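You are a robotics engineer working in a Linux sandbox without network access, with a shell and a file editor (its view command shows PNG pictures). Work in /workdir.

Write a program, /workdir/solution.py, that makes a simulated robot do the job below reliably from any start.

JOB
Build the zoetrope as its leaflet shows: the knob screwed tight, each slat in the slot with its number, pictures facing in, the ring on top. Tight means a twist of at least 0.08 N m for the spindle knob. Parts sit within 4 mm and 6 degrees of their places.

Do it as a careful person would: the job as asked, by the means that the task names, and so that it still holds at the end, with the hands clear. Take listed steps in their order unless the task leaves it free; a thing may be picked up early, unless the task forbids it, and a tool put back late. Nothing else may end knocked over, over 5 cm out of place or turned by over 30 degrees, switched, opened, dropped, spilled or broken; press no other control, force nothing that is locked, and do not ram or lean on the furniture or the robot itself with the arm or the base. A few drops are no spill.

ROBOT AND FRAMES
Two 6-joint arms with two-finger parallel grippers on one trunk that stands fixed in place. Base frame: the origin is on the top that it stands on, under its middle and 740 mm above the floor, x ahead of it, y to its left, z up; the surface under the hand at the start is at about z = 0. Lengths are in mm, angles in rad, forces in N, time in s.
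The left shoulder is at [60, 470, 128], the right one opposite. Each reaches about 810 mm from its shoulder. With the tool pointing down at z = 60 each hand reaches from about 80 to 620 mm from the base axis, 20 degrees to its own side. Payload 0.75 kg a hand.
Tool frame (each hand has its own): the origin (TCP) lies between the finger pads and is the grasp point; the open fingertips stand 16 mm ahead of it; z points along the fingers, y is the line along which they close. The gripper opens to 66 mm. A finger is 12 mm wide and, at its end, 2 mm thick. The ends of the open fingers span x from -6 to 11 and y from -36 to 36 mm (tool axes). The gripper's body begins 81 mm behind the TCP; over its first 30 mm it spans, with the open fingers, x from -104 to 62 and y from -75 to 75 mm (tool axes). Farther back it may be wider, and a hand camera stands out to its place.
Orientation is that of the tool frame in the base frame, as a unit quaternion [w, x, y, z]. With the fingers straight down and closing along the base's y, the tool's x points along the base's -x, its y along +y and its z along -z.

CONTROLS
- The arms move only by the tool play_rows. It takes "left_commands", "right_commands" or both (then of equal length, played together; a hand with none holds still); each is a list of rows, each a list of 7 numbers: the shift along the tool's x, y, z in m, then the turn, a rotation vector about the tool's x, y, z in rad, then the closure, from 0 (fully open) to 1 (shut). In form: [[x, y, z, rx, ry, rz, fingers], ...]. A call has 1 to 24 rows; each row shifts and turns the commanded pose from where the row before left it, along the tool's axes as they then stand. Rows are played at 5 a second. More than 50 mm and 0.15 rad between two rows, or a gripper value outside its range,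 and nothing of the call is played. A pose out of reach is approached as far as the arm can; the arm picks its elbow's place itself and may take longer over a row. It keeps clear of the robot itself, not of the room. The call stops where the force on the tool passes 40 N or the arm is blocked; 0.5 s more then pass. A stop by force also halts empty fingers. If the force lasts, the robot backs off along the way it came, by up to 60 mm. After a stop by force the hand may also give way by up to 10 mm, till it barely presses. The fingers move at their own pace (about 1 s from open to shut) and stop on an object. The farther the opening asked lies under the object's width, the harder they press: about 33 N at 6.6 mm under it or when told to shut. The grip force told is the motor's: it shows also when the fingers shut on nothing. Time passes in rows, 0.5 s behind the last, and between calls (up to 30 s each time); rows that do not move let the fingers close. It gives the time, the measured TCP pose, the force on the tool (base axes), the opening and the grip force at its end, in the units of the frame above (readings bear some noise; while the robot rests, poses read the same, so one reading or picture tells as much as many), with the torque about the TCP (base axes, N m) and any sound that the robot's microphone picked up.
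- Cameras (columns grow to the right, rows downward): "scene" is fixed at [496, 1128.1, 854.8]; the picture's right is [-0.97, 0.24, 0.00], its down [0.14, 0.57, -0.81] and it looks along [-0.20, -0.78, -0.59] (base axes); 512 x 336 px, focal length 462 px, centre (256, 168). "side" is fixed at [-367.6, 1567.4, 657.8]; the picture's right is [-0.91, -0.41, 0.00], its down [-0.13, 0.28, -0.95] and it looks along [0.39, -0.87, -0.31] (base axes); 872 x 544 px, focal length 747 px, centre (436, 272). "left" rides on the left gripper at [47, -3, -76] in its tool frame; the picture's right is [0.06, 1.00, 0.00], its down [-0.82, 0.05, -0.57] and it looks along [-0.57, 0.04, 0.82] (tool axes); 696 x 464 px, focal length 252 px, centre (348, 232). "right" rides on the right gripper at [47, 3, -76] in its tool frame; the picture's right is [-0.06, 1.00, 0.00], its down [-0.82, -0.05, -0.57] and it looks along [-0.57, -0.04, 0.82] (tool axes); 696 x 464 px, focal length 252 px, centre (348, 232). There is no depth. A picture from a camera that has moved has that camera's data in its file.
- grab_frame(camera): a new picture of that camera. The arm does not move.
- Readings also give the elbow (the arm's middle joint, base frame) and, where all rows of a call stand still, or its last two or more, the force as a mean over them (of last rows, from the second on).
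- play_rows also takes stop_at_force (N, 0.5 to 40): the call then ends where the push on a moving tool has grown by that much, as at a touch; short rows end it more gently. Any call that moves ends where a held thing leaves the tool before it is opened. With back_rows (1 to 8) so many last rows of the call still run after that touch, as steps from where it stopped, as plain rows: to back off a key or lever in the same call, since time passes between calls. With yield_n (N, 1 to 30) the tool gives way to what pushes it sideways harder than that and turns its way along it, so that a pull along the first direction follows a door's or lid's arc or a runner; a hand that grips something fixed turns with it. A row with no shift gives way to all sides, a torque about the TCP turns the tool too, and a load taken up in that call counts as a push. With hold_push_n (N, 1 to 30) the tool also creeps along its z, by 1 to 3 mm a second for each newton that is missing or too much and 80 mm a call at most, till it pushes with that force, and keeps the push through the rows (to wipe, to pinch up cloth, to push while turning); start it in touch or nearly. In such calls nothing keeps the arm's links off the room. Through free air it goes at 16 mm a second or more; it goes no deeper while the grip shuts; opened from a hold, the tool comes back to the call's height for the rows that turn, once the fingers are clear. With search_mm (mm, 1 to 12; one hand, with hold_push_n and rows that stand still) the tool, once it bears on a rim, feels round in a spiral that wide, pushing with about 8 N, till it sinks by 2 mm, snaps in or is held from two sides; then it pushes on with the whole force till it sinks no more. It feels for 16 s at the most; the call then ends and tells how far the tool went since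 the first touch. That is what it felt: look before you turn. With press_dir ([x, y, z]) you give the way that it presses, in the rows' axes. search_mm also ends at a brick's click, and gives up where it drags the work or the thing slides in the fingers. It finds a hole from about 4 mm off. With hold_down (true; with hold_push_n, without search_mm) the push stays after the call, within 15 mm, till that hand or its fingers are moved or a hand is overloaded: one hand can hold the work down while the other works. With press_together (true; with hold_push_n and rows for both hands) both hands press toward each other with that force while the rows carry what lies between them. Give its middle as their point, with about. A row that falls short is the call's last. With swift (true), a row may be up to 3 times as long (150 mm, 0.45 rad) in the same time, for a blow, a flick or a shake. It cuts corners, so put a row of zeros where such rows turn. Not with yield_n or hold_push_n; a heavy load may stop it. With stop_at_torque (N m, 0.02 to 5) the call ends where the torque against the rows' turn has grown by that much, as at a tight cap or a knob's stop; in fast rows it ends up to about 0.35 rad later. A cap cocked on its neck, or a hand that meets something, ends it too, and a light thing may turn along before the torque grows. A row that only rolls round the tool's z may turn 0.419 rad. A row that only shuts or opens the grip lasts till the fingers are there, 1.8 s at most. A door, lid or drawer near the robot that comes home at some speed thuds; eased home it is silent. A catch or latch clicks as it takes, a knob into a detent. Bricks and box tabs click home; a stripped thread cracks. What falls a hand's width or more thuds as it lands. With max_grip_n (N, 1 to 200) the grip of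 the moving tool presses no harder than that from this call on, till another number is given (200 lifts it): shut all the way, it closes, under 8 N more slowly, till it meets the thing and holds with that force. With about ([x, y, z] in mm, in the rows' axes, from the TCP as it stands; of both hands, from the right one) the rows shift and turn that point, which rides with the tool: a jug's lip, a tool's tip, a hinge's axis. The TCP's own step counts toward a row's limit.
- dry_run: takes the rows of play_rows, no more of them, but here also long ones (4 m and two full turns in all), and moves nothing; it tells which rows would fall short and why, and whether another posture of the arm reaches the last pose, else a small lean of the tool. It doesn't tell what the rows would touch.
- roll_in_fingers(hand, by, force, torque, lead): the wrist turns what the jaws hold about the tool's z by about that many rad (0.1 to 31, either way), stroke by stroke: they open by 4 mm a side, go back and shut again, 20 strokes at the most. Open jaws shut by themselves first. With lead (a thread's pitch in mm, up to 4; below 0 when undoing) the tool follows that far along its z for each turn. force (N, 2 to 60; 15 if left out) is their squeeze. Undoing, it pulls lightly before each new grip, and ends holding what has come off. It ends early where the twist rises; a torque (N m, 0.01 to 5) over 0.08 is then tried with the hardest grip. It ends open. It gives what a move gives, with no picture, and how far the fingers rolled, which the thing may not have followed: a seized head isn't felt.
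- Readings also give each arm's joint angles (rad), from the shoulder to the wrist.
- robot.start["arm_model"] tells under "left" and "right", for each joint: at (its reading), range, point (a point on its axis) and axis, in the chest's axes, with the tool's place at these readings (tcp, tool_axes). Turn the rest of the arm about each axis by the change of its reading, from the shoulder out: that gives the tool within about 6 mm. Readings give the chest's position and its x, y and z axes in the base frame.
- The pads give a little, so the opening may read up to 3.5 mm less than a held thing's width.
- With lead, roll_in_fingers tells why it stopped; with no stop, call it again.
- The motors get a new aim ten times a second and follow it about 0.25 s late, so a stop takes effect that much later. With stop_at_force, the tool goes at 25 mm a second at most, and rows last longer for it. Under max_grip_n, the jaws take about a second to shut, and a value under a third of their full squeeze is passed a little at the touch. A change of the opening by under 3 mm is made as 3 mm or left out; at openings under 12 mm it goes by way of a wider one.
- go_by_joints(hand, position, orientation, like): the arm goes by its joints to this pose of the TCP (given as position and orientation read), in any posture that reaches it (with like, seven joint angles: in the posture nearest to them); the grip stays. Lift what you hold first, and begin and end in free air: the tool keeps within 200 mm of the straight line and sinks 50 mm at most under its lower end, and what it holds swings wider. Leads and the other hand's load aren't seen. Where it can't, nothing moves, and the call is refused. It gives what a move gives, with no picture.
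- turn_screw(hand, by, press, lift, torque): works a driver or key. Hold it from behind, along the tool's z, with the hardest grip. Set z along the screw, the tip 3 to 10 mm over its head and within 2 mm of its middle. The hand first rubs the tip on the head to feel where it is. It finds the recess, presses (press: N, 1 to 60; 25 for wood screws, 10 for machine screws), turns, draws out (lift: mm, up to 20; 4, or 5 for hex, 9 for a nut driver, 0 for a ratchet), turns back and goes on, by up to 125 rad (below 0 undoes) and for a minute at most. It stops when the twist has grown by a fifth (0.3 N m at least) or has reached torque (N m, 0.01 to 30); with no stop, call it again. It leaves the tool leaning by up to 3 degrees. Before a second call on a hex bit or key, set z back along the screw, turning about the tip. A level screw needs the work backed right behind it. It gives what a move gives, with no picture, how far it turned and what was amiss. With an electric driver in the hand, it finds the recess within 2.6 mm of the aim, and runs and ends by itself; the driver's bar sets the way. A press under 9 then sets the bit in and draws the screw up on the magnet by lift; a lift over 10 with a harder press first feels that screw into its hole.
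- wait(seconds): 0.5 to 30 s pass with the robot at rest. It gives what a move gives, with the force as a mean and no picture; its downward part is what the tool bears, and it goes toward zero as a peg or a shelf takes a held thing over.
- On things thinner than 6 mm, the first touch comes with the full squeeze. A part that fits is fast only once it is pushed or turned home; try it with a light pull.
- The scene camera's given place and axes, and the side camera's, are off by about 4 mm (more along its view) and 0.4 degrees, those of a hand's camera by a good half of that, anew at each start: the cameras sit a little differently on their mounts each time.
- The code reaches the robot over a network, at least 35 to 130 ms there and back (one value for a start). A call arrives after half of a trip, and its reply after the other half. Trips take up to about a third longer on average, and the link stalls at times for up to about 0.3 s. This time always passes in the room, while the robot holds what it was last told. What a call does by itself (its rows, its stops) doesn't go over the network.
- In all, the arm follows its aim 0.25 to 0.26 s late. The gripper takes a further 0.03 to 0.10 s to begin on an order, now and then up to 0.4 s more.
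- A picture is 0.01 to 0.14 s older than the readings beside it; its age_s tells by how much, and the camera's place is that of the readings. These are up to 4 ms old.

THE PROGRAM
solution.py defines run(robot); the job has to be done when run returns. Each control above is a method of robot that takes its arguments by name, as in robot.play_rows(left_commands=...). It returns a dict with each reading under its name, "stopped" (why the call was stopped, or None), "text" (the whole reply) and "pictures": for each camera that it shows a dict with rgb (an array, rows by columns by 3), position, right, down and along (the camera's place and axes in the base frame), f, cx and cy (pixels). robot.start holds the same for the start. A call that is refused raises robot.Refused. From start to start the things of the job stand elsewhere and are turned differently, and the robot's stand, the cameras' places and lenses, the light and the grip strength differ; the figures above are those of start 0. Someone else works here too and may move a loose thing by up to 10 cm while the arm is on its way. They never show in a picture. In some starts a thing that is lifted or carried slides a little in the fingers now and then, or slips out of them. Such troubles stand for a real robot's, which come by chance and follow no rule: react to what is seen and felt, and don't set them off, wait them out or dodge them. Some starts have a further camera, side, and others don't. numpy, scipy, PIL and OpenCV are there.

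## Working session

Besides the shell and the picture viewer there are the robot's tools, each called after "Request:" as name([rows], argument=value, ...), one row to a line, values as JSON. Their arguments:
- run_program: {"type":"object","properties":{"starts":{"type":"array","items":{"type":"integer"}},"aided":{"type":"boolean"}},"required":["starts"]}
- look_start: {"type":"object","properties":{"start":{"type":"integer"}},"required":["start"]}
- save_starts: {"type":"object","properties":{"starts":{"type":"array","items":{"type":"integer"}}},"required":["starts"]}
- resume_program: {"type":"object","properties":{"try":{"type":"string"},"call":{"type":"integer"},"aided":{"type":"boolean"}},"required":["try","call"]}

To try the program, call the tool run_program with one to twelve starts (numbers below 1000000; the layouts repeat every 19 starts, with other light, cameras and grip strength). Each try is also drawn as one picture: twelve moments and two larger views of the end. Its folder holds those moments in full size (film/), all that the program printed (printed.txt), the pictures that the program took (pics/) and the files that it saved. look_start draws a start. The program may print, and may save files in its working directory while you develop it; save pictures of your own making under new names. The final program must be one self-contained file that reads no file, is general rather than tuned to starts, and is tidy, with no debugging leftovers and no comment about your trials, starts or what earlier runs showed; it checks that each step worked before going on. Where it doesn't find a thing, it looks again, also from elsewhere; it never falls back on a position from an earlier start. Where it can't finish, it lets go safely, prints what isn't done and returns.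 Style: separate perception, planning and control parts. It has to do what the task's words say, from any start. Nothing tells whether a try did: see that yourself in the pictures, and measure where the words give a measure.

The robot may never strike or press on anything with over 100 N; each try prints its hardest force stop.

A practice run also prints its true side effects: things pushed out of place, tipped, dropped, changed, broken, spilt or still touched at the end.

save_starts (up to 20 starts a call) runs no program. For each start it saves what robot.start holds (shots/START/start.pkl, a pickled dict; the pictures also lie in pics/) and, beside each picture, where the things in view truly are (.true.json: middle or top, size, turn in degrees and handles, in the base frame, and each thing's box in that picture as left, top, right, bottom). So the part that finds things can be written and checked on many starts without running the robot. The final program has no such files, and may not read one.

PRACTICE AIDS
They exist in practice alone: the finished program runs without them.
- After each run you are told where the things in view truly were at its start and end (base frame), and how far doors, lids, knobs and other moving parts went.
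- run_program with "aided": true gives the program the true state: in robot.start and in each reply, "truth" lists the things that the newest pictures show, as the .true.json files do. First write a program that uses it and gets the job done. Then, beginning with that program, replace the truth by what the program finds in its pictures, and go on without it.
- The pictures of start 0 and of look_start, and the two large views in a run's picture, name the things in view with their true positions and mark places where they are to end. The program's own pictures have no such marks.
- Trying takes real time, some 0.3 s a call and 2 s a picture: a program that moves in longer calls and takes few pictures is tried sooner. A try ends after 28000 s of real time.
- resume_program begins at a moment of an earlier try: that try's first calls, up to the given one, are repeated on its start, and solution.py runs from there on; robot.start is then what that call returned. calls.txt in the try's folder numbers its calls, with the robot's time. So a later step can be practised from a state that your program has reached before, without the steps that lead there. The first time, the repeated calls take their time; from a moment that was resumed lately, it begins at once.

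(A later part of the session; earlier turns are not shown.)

View /workdir/tmp/m_scene_0.png

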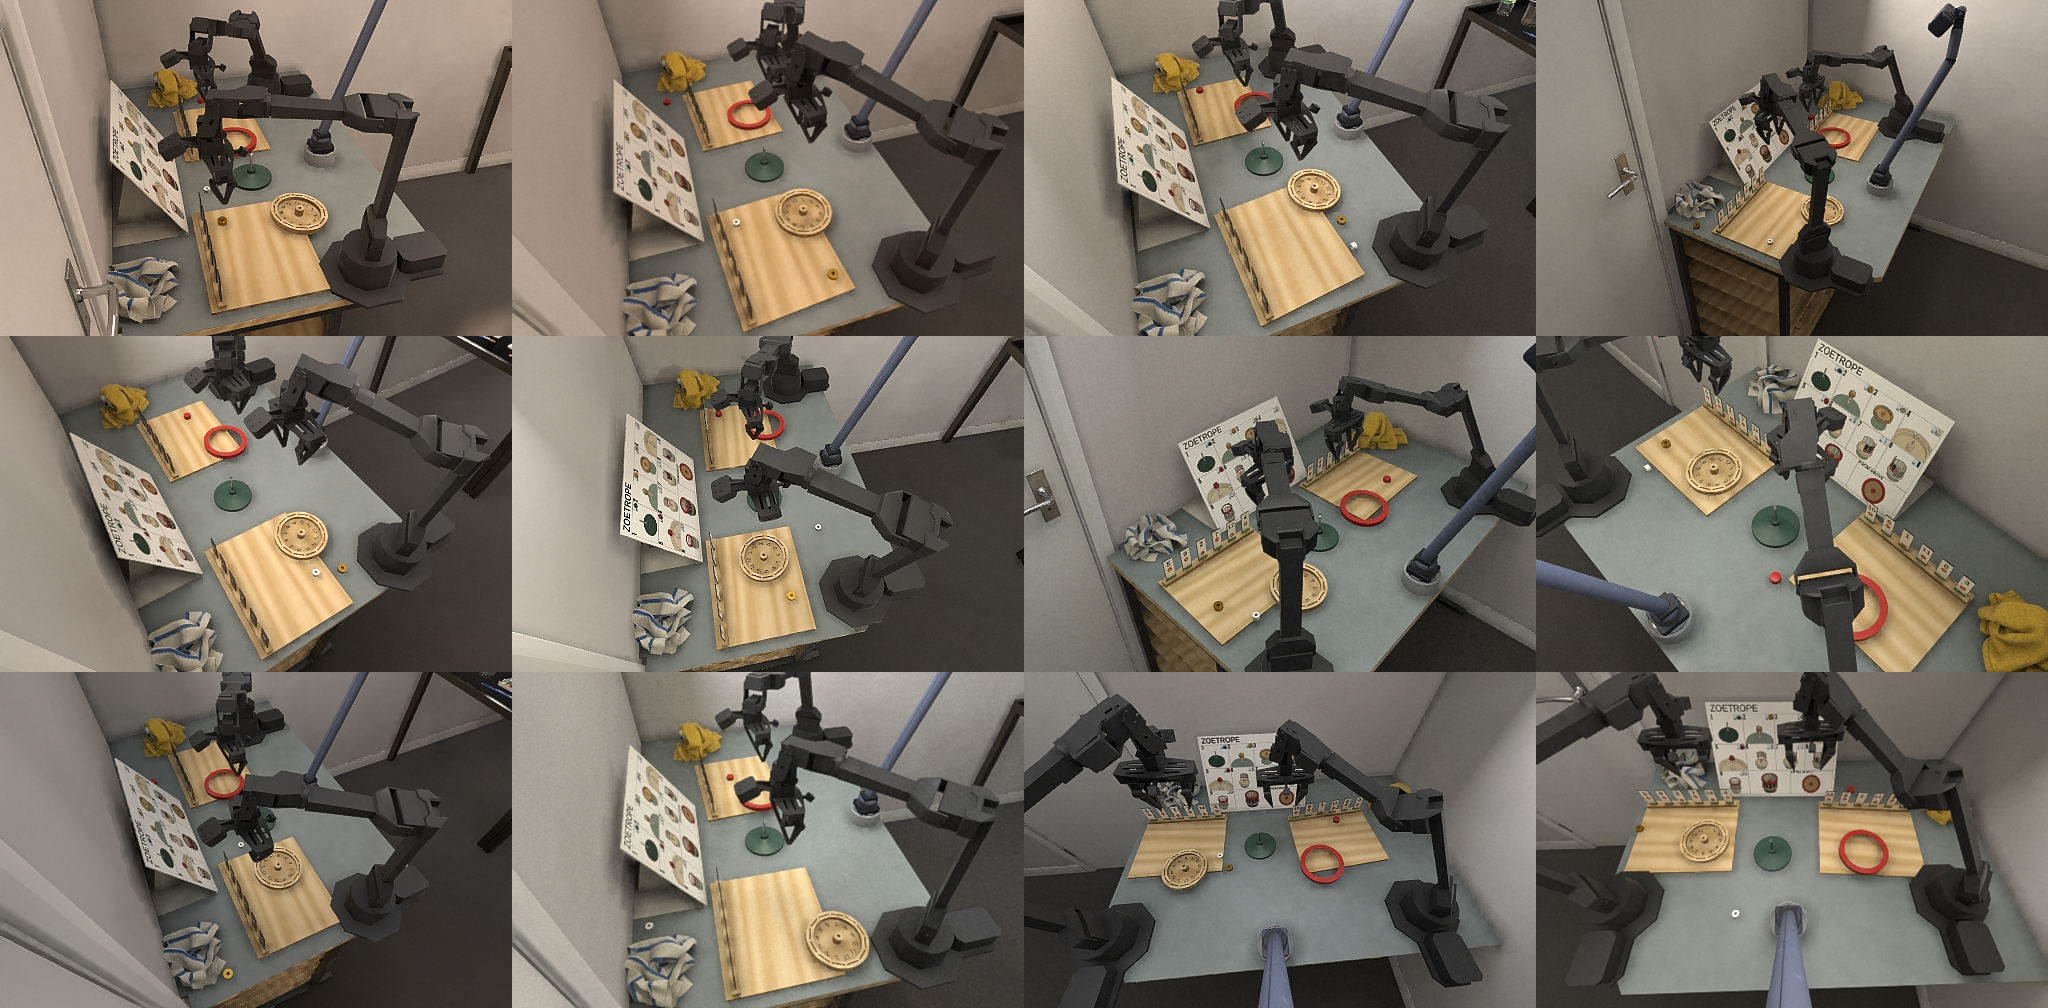

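View /workdir/tmp/m_right_0.png

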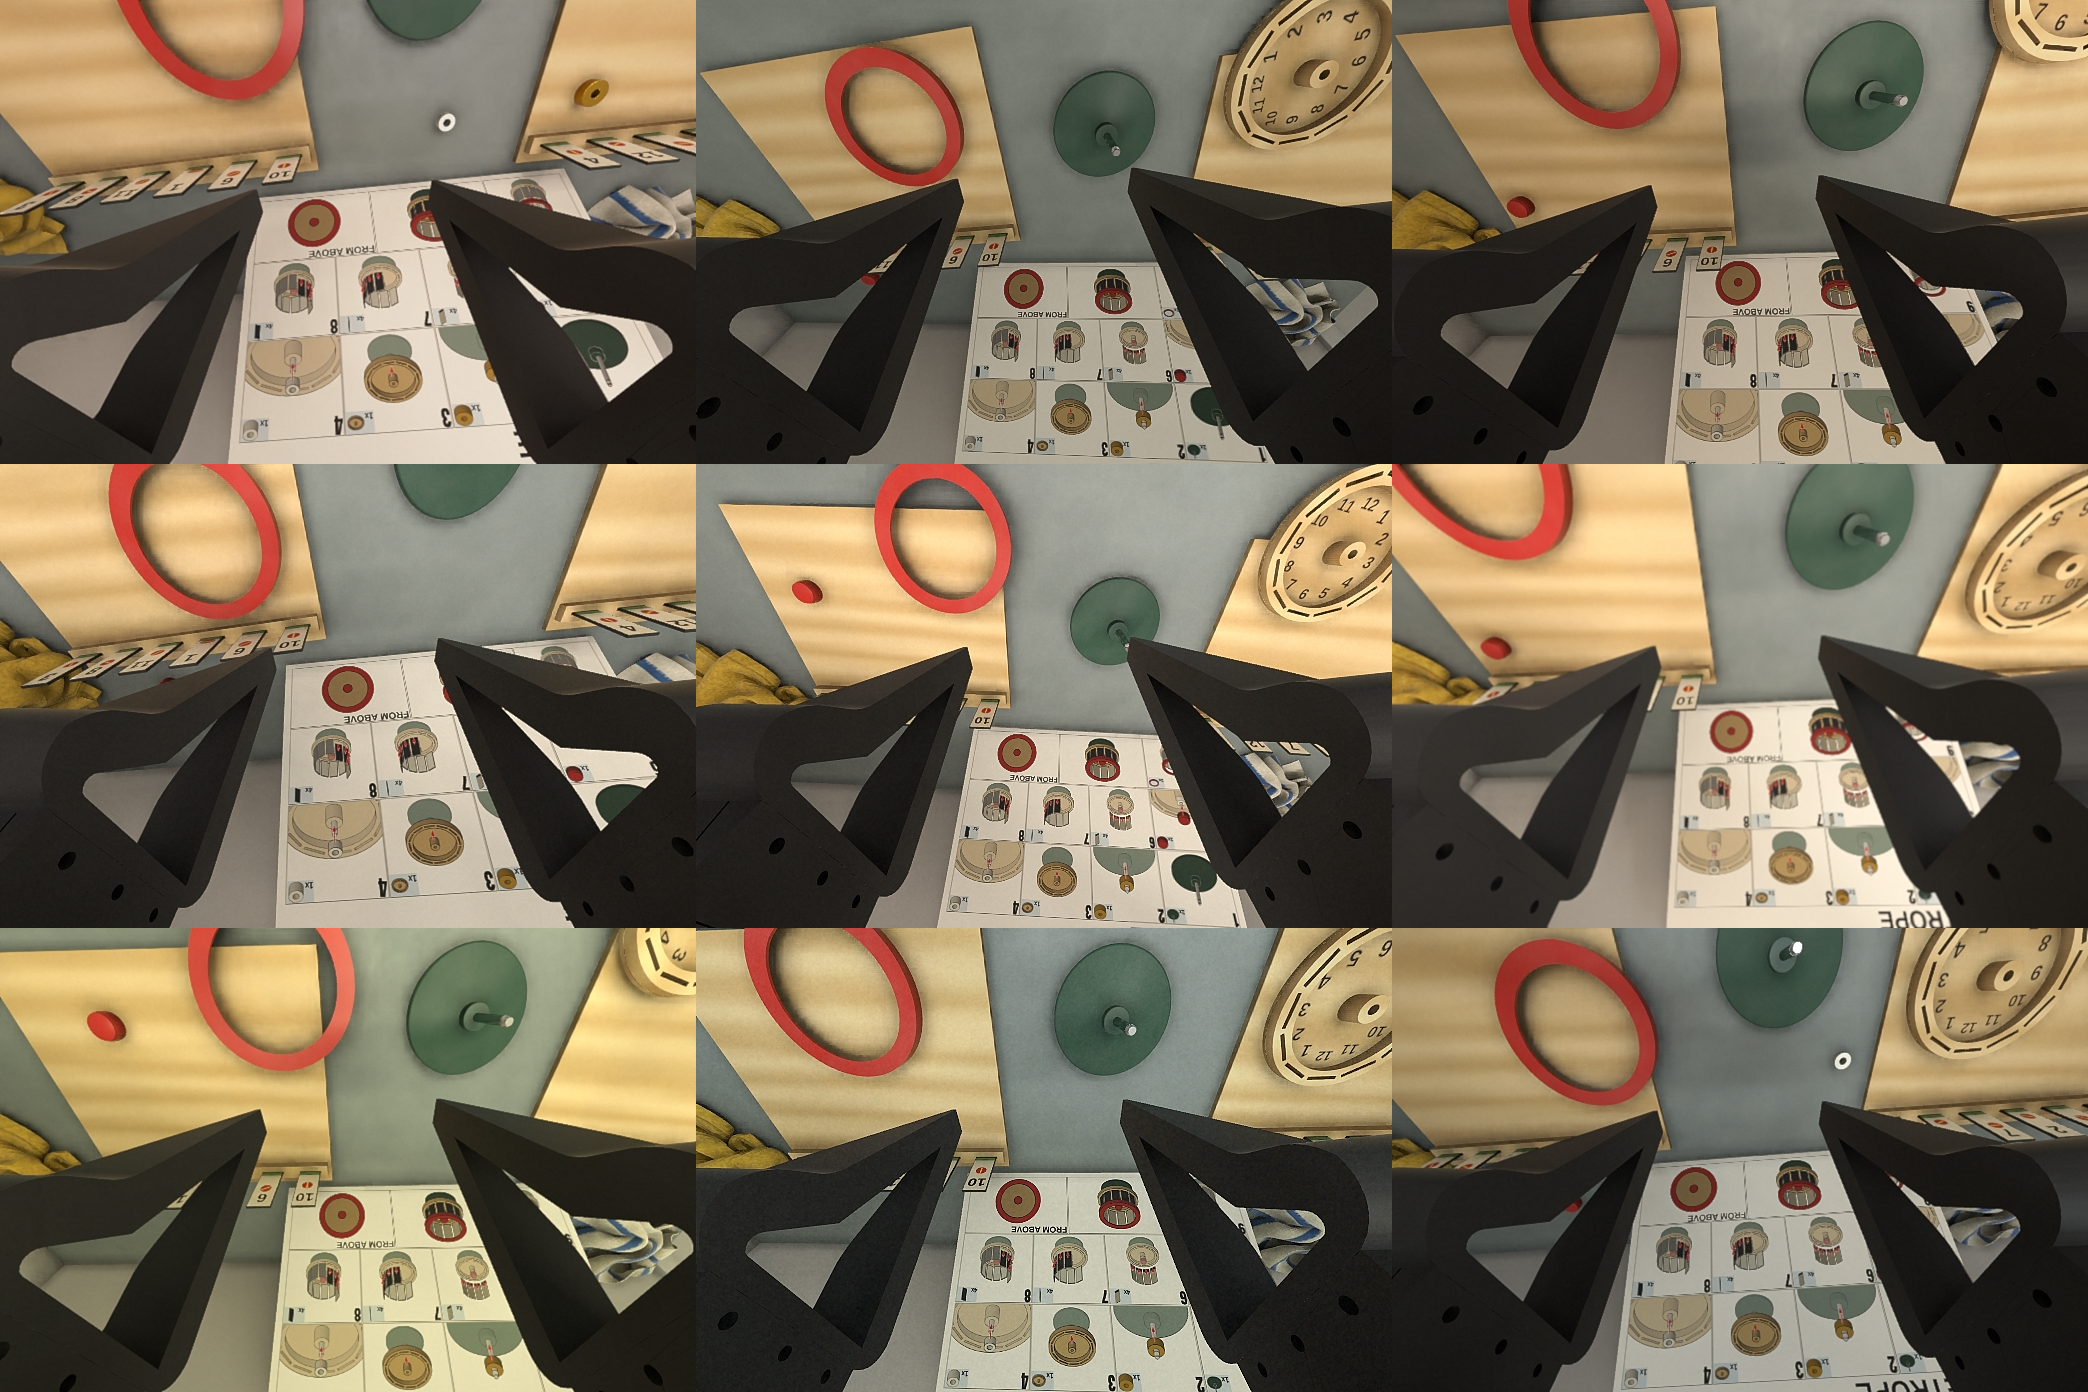

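View /workdir/tmp/m_left_0.png

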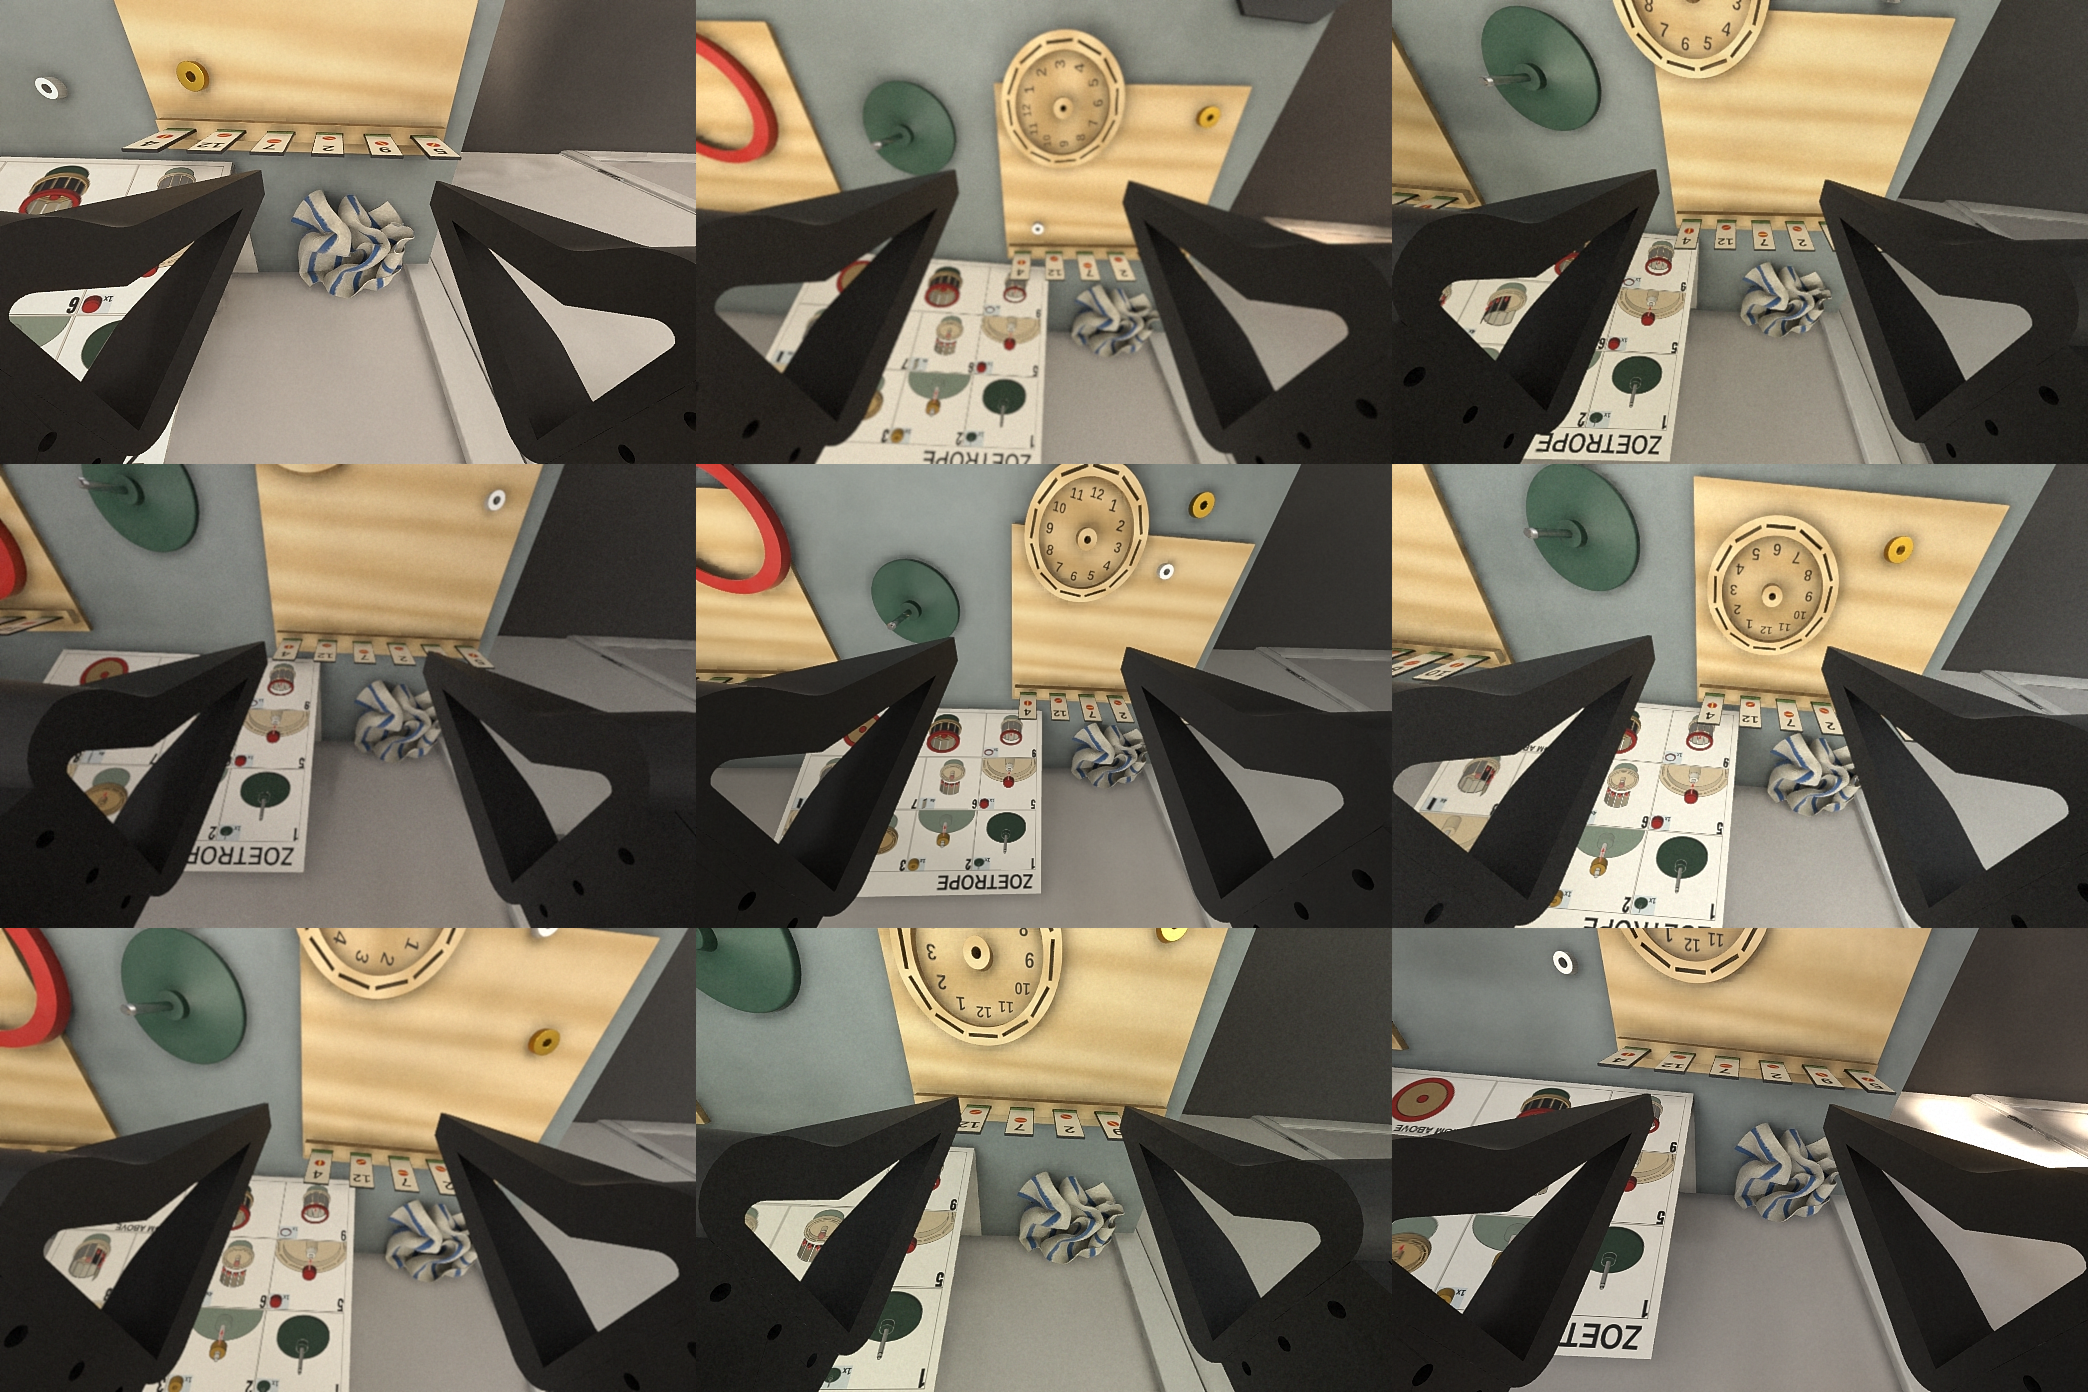

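View /workdir/tmp/m_scene_12.png

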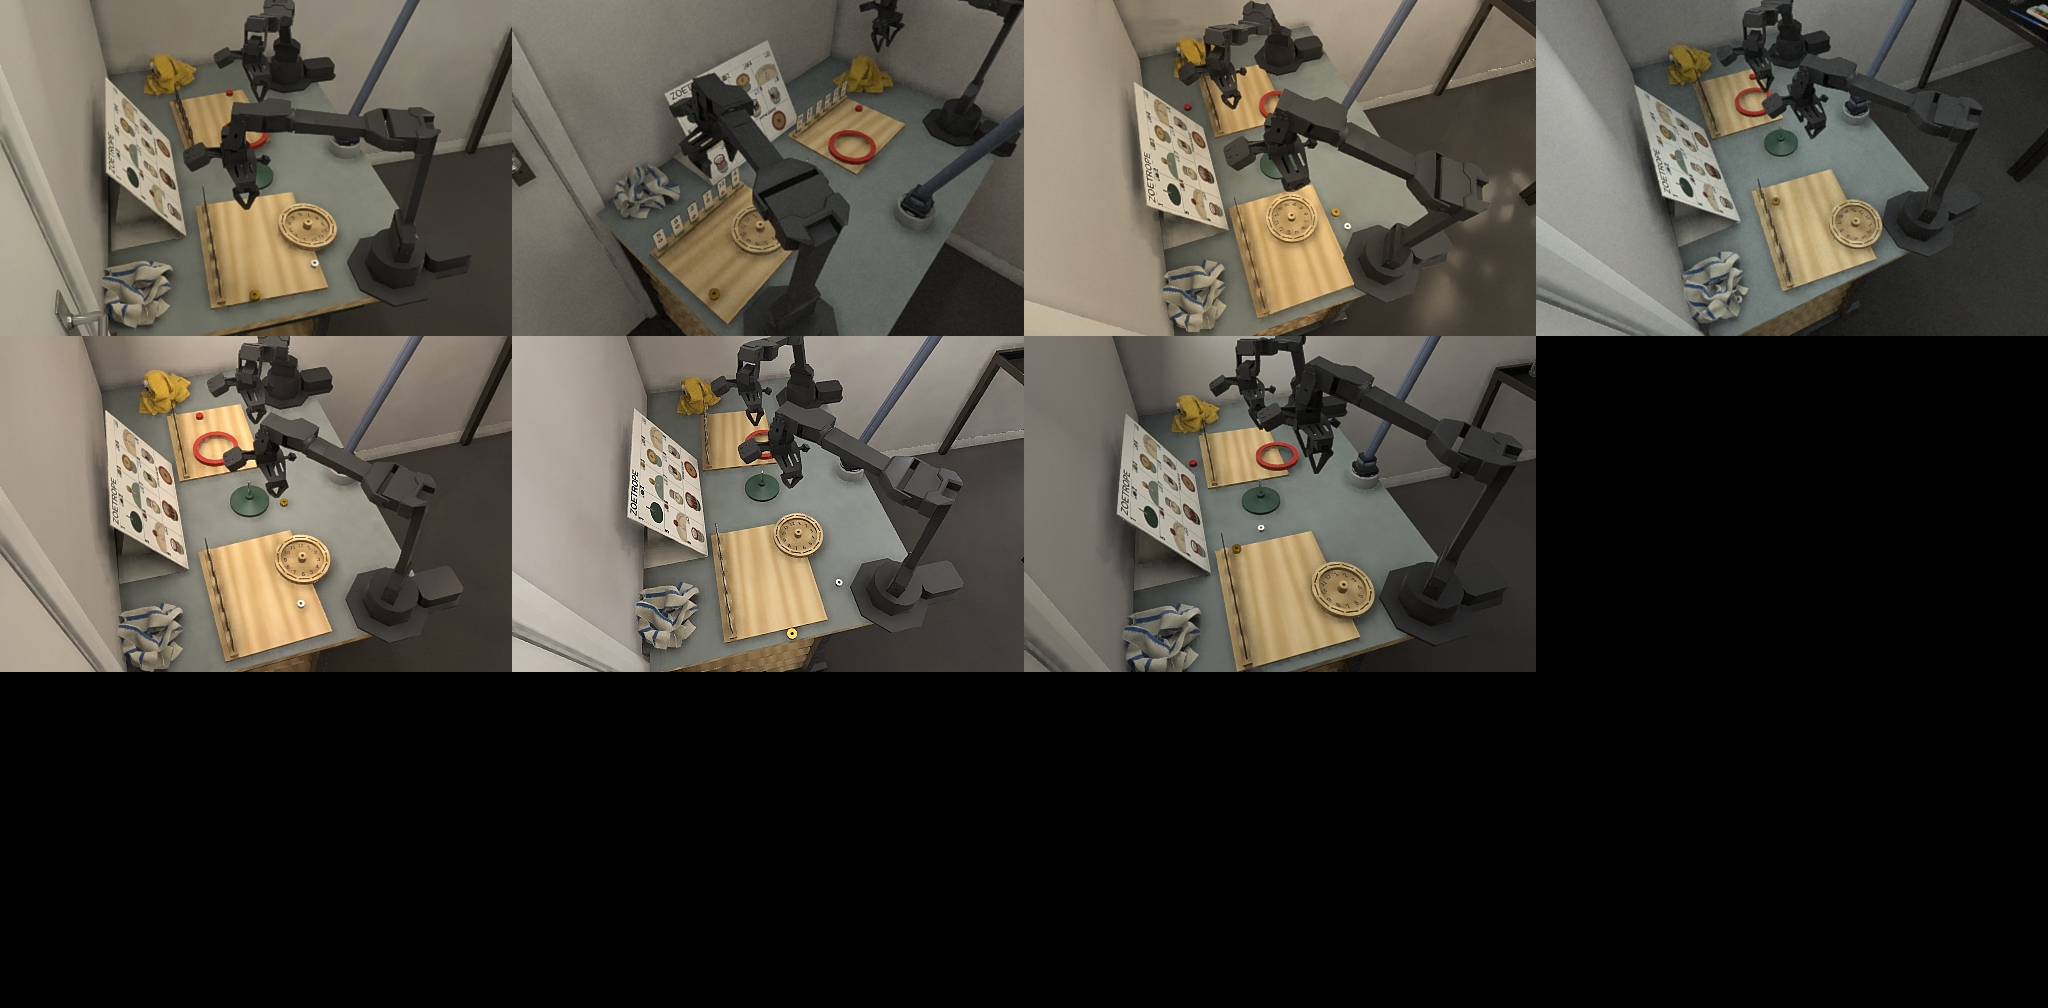

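```bash
cd /workdir; mkdir -p dev; cat > dev/base0.py <<'EOF'
import numpy as np, time, pickle
from scipy.spatial.transform import Rotation as Rot
np.set_printoptions(precision=2, suppress=True, linewidth=200)
DOWN = np.diag([-1.0, 1.0, -1.0])
def q2R(q): return Rot.from_quat([q[1], q[2], q[3], q[0]]).as_matrix()
def Rz(a): return Rot.from_euler('z', a, degrees=True).as_matrix()
def Ry(a): return Rot.from_euler('y', a, degrees=True).as_matrix()
def Rx(a): return Rot.from_euler('x', a, degrees=True).as_matrix()
class Arm:
    def __init__(s, robot, side):
        s.robot, s.side = robot, side
        s.take(robot.start); s.grip = 0.0
        s.cp, s.cR = s.p.copy(), s.R.copy()
    def take(s, r):
        s.r = r
        s.p = np.array(r[s.side + '_position'], float); s.R = q2R(r[s.side + '_orientation'])
        s.F = np.array(r[s.side + '_contact_force']); s.M = np.array(r[s.side + '_moment'])
        s.gap = r[s.side + '_finger_gap']; s.q = np.array(r[s.side + '_joint angles'])
    def rows(s, p, R, step=30., turn=0.12, grip=None, p0=None, R0=None):
        if grip is not None: s.grip = grip
        p0 = s.cp if p0 is None else p0; R0 = s.cR if R0 is None else R0
        rv = Rot.from_matrix(R0.T @ R).as_rotvec()
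        n = max(1, int(np.ceil(max(np.linalg.norm(p - p0) / step, np.linalg.norm(rv) / turn))))
        out = []
        for i in range(n):
            Ri = R0 @ Rot.from_rotvec(rv * i / n).as_matrix()
            out.append(list(Ri.T @ (p - p0) / n / 1000) + list(rv / n) + [s.grip])
        return out
    def play(s, rows, **k):
        for i in range(0, len(rows), 24):
            r = s.robot.play_rows(**{s.side + '_commands': [[float(x) for x in w] for w in rows[i:i + 24]]}, **k)
            s.take(r)
            if r['stopped']: print('STOPPED', r['stopped']); break
        return r
    def go(s, p, R, step=30., turn=0.12, grip=None, **k):
        p = np.array(p, float)
        r = s.play(s.rows(p, R, step, turn, grip), **k)
        s.cp, s.cR = p, R
        print(s.side, 'go', p, 'err', s.p - p, 'rot', np.degrees(Rot.from_matrix(s.R @ R.T).as_rotvec()), 'F', s.F, 't', r['t'], list(r.get('pictures', {})))
        return r
EOF
cat > dev/e1.py <<'EOF'
def run(robot):
    L, R = Arm(robot, 'left'), Arm(robot, 'right')
    print(robot.start.get('truth'))
    r = R.go([350, -50, 246], DOWN)
    print(r['text']); print(r.keys())
    for i in range(2):
        R.go(R.cp, DOWN)
    # leaflet
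    for y in (-20, 130):
        for z, x, pit in ((260, 480, -20), (170, 440, -10)):
            R.go([x, y, z], Ry(pit) @ DOWN)
            f = robot.grab_frame(camera='right')
    print(f.keys(), f['text'])
    R.go([350, -150, 246], DOWN)
    for p, pit in (([300, -150, 200], 25), ([300, -350, 200], 25), ([330,-250,130], 0)):
        R.go(p, Ry(pit) @ DOWN); f = robot.grab_frame(camera='right')
    print(f.get('truth'))
    for p, pit in (([260, 250, 150], 20), ([260, 100, 150], 0), ([380,229,60],0)):
        L.go(p, Ry(pit) @ DOWN); f = robot.grab_frame(camera='left')
    print(f.get('truth'))
    L.go([380, 229, 200], DOWN)
EOF
cat dev/base0.py dev/e1.py > solution.py
```

```text
(no output)
```

Request:
run_program(starts=[1], aided=true)

```text
start 1: the program ran to its end; ended at 23 s after 25 calls; force stops 0; side effects: none; picture: runs/002_start1/film.png
truly, at the start (base frame, mm): zoetrope foot middle [325.0, 26.0, 47.0], turned -74.0 degrees; brass bearing middle [268.0, 428.0, 15.0], turned -29.0 degrees; slotted disc middle [274.0, 234.0, 22.0], turned -169.0 degrees; white spacer middle [459.0, 216.0, 15.0], turned 93.0 degrees; picture slat middle [483.0, -234.0, 52.0], turned -85.0 degrees; picture slat middle [494.0, 356.0, 52.0], turned -85.0 degrees; picture slat middle [497.0, -395.0, 52.0], turned -85.0 degrees; picture slat middle [507.0, 194.0, 52.0], turned -85.0 degrees; picture slat middle [485.0, 463.0, 52.0], turned -85.0 degrees; picture slat middle [479.0, -180.0, 52.0], turned -85.0 degrees; picture slat middle [498.0, 302.0, 52.0], turned -85.0 degrees; picture slat middle [492.0, -341.0, 52.0], turned -85.0 degrees; picture slat middle [489.0, 410.0, 52.0], turned -85.0 degrees; picture slat middle [474.0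, -126.0, 52.0], turned -85.0 degrees; picture slat middle [488.0, -287.0, 52.0], turned -85.0 degrees; picture slat middle [502.0, 248.0, 52.0], turned -85.0 degrees
truly, at the end (base frame, mm): zoetrope foot middle [325.0, 26.0, 47.0], turned -74.0 degrees; brass bearing middle [268.0, 428.0, 15.0], turned -29.0 degrees; slotted disc middle [274.0, 234.0, 22.0], turned -169.0 degrees; white spacer middle [459.0, 216.0, 15.0], turned 93.0 degrees; picture slat middle [483.0, -234.0, 52.0], turned -85.0 degrees; picture slat middle [494.0, 356.0, 52.0], turned -85.0 degrees; picture slat middle [497.0, -395.0, 52.0], turned -85.0 degrees; picture slat middle [507.0, 194.0, 52.0], turned -85.0 degrees; picture slat middle [485.0, 463.0, 52.0], turned -85.0 degrees; picture slat middle [479.0, -180.0, 52.0], turned -85.0 degrees; picture slat middle [498.0, 302.0, 52.0], turned -85.0 degrees; picture slat middle [492.0, -341.0, 52.0], turned -85.0 degrees; picture slat middle [489.0, 410.0, 52.0], turned -85.0 degrees; picture slat middle [474.0, -126.0, 52.0], turned -85.0 degrees; picture slat middle [488.0, -287.0, 52.0], turned -85.0 degrees; picture slat middle [502.0, 248.0, 52.0], turned -85.0 degrees
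go [260. 100. 150.] err [-1.3  2.2 -0.2] rot [ 0.46  0.34 -0.23] F [-3.8  8.1 -2.4] t 19.2 []
left go [380. 229.  60.] err [ 0.3 -0.8  4.4] rot [-0.23 -0.46  0.  ] F [ 0.4 -1.2  3.6] t 21.3 []
[{'name': 'zoetrope foot', 'centre': [325.0, 26.0, 47.0], 'size': [124.0, 124.0, 95.0], 'yaw': -74.0, 'tilt': 0, 'foot_top_z': [0.0, 95.0]}, {'name': 'brass bearing', 'centre': [268.0, 428.0, 15.0], 'size': [26.0, 26.0, 12.0], 'yaw': -29.0, 'tilt': 0, 'foot_top_z': [9.0, 21.0]}, {'name': 'slotted disc', 'centre': [274.0, 234.0, 22.0], 'size': [156.0, 156.0, 26.0], 'yaw': -169.0, 'tilt': 0, 'foot_top_z': [9.0, 35.0]}, {'name': 'white spacer', 'centre': [459.0, 216.0, 15.0], 'size': [19.0, 19.0, 12.0], 'yaw': 93.0, 'tilt': 0, 'foot_top_z': [9.0, 21.0]}, {'name': 'picture slat', 'centre': [483.0, -234.0, 52.0], 'size': [30.0, 3.0, 85.0], 'yaw': -85.0, 'tilt': 1, 'foot_top_z': [9.0, 94.0]}, {'name': 'picture slat', 'centre': [494.0, 356.0, 52.0], 'size': [30.0, 3.0, 85.0], 'yaw': -85.0, 'tilt': 0, 'foot_top_z': [9.0, 94.0]}, {'name': 'picture slat', 'centre': [497.0, -395.0, 52.0], 'size': [30.0, 3.0, 85.0], 'yaw': -85.0, 'tilt': 1, 'foot_top_z': [9.0, 94.0]}, {'name': 'picture slat', 'centre': [507.0, 194.0, 52.0], 'size': [30.0, 3.0, 85.0], 'yaw': -85.0, 'tilt': 0, 'foot_top_z': [9.0, 94.0]}, {'name': 'picture slat', 'centre': [485.0, 463.0, 52.0], 'size': [30.0, 3.0, 85.0], 'yaw': -85.0, 'tilt': 0, 'foot_top_z': [9.0, 94.0]}, {'name': 'picture slat', 'centre': [479.0, -180.0, 52.0], 'size': [30.0, 3.0, 85.0], 'yaw': -85.0, 'tilt': 1, 'foot_top_z': [9.0, 94.0]}, {'name': 'picture slat', 'centre': [498.0, 302.0, 52.0], 'size': [30.0, 3.0, 85.0], 'yaw': -85.0, 'tilt': 0, 'foot_top_z': [9.0, 94.0]}, {'name': 'picture slat', 'centre': [492.0, -341.0, 52.0], 'size': [30.0, 3.0, 85.0], 'yaw':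 -85.0, 'tilt': 1, 'foot_top_z': [9.0, 94.0]}, {'name': 'picture slat', 'centre': [489.0, 410.0, 52.0], 'size': [30.0, 3.0, 85.0], 'yaw': -85.0, 'tilt': 0, 'foot_top_z': [9.0, 94.0]}, {'name': 'picture slat', 'centre': [474.0, -126.0, 52.0], 'size': [30.0, 3.0, 85.0], 'yaw': -85.0, 'tilt': 1, 'foot_top_z': [9.0, 94.0]}, {'name': 'picture slat', 'centre': [488.0, -287.0, 52.0], 'size': [30.0, 3.0, 85.0], 'yaw': -85.0, 'tilt': 1, 'foot_top_z': [9.0, 94.0]}, {'name': 'picture slat', 'centre': [502.0, 248.0, 52.0], 'size': [30.0, 3.0, 85.0], 'yaw': -85.0, 'tilt': 0, 'foot_top_z': [9.0, 94.0]}]
left go [380. 229. 200.] err [-1.1 -0.3 -9.6] rot [ 0.8   1.03 -0.11] F [ 1.2 -1.2 -4.6] t 23.0 []
```

```bash
cd /workdir; ls runs/002_start1 runs/002_start1/pics; cut -c1-260 runs/002_start1/printed.txt; cat runs/002_start1/calls.txt | cut -c1-200 | head
```

```text
runs/002_start1:
calls.txt
film
film.png
pics
printed.txt
solution.py

runs/002_start1/pics:
000_left.json
000_left.png
000_right.json
000_right.png
000_scene.json
000_scene.png
000_side.json
000_side.png
005_right.json
005_right.png
008_right.json
008_right.png
010_right.json
010_right.png
012_right.json
012_right.png
016_right.json
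016_right.png
018_right.json
018_right.png
021_right.json
021_right.png
023_left.json
023_left.png
025_left.json
025_left.png
028_left.json
028_left.png
[{'name': 'zoetrope foot', 'centre': [325.0, 26.0, 47.0], 'size': [124.0, 124.0, 95.0], 'yaw': -74.0, 'tilt': 0, 'foot_top_z': [0.0, 95.0]}, {'name': 'brass bearing', 'centre': [268.0, 428.0, 15.0], 'size': [26.0, 26.0, 12.0], 'yaw': -29.0, 'tilt': 0, 'foot_to
right go [350. -50. 246.] err [-1.2 -2.6  2.9] rot [-0.11  0.23 -0.11] F [ -8.4 -11.9  -5.7] t 1.2 []
t: 1.2
left_position: [286.5, 206.9, 301.5]
left_orientation: [-0.004, 0.002, 1.0, 0.004]
left_contact_force: [2.9, -3.7, 3.7]
left_moment: [0.14, 0.25, -0.05]
left_finger_gap: 65.9
left_finger_force: 0.1
left_joint angles: [0.859, -0.003, 0.0, 1.328, 0.002, 1.829, 0.855]
left_elbow: [97.9, 425.9, 428.0]
right_position: [348.8, -52.6, 248.9]
right_orientation: [-0.002, 0.001, 1.0, -0.001]
right_contact_force: [-8.4, -11.9, -5.7]
right_moment: [-0.05, 0.14, 0.02]
right_finger_gap: 65.9
right_finger_force: 0.0
right_joint angles: [0.965, 0.684, 0.0, 0.454, 0.003, 2.007, 0.969]
right_elbow: [194.2, -276.2, 323.0]
right joints allow a turn about the tool's z of: [2.094, -4.014]
chest position: [0.1, 0.1, 127.8]
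chest axes: [[1.0, 0.0, 0.0], [0.0, 1.0, 0.0], [0.0, 0.0, 1.0]]
dict_keys(['stopped', 'text', 't', 'left_position', 'left_orientation', 'left_contact_force', 'left_moment', 'left_finger_gap', 'left_finger_force', 'left_joint angles', 'left_elbow', 'right_position', 'right_orientation', 'right_contact_force', 'right_moment'
right go [350. -50. 246.] err [-1.1 -2.4  2.9] rot [ 0.    0.23 -0.11] F [ -9.4 -11.   -5.5] t 2.0 []
right go [350. -50. 246.] err [-1.  -2.4  2.9] rot [ 0.    0.23 -0.11] F [ -7.7 -11.   -6.2] t 2.8 []
right go [480. -20. 260.] err [-119.7  -28.5   -9.8] rot [ 0.59 18.28 -0.01] F [-4.7 -7.8 -3.1] t 3.5 []
right go [440. -20. 170.] err [-143.   -27.    -3.4] rot [-0.68 18.72 -0.17] F [ 9.3 14.   2.3] t 5.1 []
right go [480. 130. 260.] err [-164.4 -131.4  -62.2] rot [ 0.05 25.16  0.36] F [-3.2 -5.9 -2.4] t 6.2 []
right go [440. 130. 170.] err [-196.7 -130.8  -48.5] rot [-1.04 25.4  -0.09] F [ 7.3 16.1  0.3] t 7.7 []
dict_keys(['stopped', 'text', 'taken', 'truth', 'pictures']) taken
right go [ 350. -150.  246.] err [-157.1 -130.3   -8.6] rot [ 0.58 25.07  0.23] F [5.3 4.5 1.1] t 10.5 []
right go [ 300. -150.  200.] err [-171.6 -132.3   19.6] rot [ 1.01 23.77 -0.22] F [-0.5  0.2  1.4] t 11.9 []
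right go [ 300. -350.  200.] err [-171.4 -130.4   15.8] rot [ 1.43 24.69  0.04] F [ 5.8 -0.3 -0.4] t 14.0 []
right go [ 330. -250.  130.] err [-204.3 -132.    12.7] rot [ 0.69 25.29  0.  ] F [4.1 1.7 2.1] t 15.6 []
[{'name': 'zoetrope foot', 'centre': [325.0, 26.0, 47.0], 'size': [124.0, 124.0, 95.0], 'yaw': -74.0, 'tilt': 0, 'foot_top_z': [0.0, 95.0]}, {'name': 'brass bearing', 'centre': [268.0, 428.0, 15.0], 'size': [26.0, 26.0, 12.0], 'yaw': -29.0, 'tilt': 0, 'foot_to
left go [260. 250. 150.] err [ 0.9 -0.8  3.7] rot [-0.4  -0.77 -0.28] F [ 0.3 -0.1  4.3] t 17.5 []
left go [260. 100. 150.] err [-1.3  2.2 -0.2] rot [ 0.46  0.34 -0.23] F [-3.8  8.1 -2.4] t 19.2 []
left go [380. 229.  60.] err [ 0.3 -0.8  4.4] rot [-0.23 -0.46  0.  ] F [ 0.4 -1.2  3.6] t 21.3 []
[{'name': 'zoetrope foot', 'centre': [325.0, 26.0, 47.0], 'size': [124.0, 124.0, 95.0], 'yaw': -74.0, 'tilt': 0, 'foot_top_z': [0.0, 95.0]}, {'name': 'brass bearing', 'centre': [268.0, 428.0, 15.0], 'size': [26.0, 26.0, 12.0], 'yaw': -29.0, 'tilt': 0, 'foot_to
left go [380. 229. 200.] err [-1.1 -0.3 -9.6] rot [ 0.8   1.03 -0.11] F [ 1.2 -1.2 -4.6] t 23.0 []
1 1.2 s play_rows
2 2.0 s play_rows
3 2.8 s play_rows
4 3.5 s play_rows
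5 3.6 s grab_frame
6 5.1 s play_rows
7 5.2 s grab_frame
8 6.2 s play_rows
9 6.3 s grab_frame
10 7.7 s play_rows
```

```bash
cd /workdir; cat > dev/mont.py <<'EOF'
import sys
from PIL import Image, ImageDraw
def mont(files, out, cols=3, scale=1.0, rot=False, crop=None):
    ims=[]
    for f in files:
        im=Image.open(f).convert('RGB') if isinstance(f,str) else Image.fromarray(f)
        if crop: im=im.crop(crop)
        if rot: im=im.rotate(180)
        if scale!=1: im=im.resize((int(im.width*scale),int(im.height*scale)),Image.LANCZOS)
        if isinstance(f,str): ImageDraw.Draw(im).text((3,3),f.split('/')[-1],fill=(0,255,255))
        ims.append(im)
    w=max(i.width for i in ims);h=max(i.height for i in ims)
    M=Image.new('RGB',(w*min(cols,len(ims)),h*((len(ims)+cols-1)//cols)))
    for j,im in enumerate(ims): M.paste(im,((j%cols)*w,(j//cols)*h))
    M.save(out)
if __name__=='__main__':
    import argparse
    a=argparse.ArgumentParser();a.add_argument('files',nargs='+');a.add_argument('-c',type=int,default=3);a.add_argument('-s',type=float,default=1);a.add_argument('-r',action='store_true');a.add_argument('-o',default='/workdir/tmp/m.png');a.add_argument('-k')
    a=a.parse_args();mont(a.files,a.o,a.c,a.s,a.r,tuple(map(int,a.k.split(','))) if a.k else None)
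EOF
python3 dev/mont.py runs/002_start1/pics/{005_right,008_right,021_right,023_left,025_left,028_left}.png -c 3 -r -s 0.85
```

```text
(no output)
```

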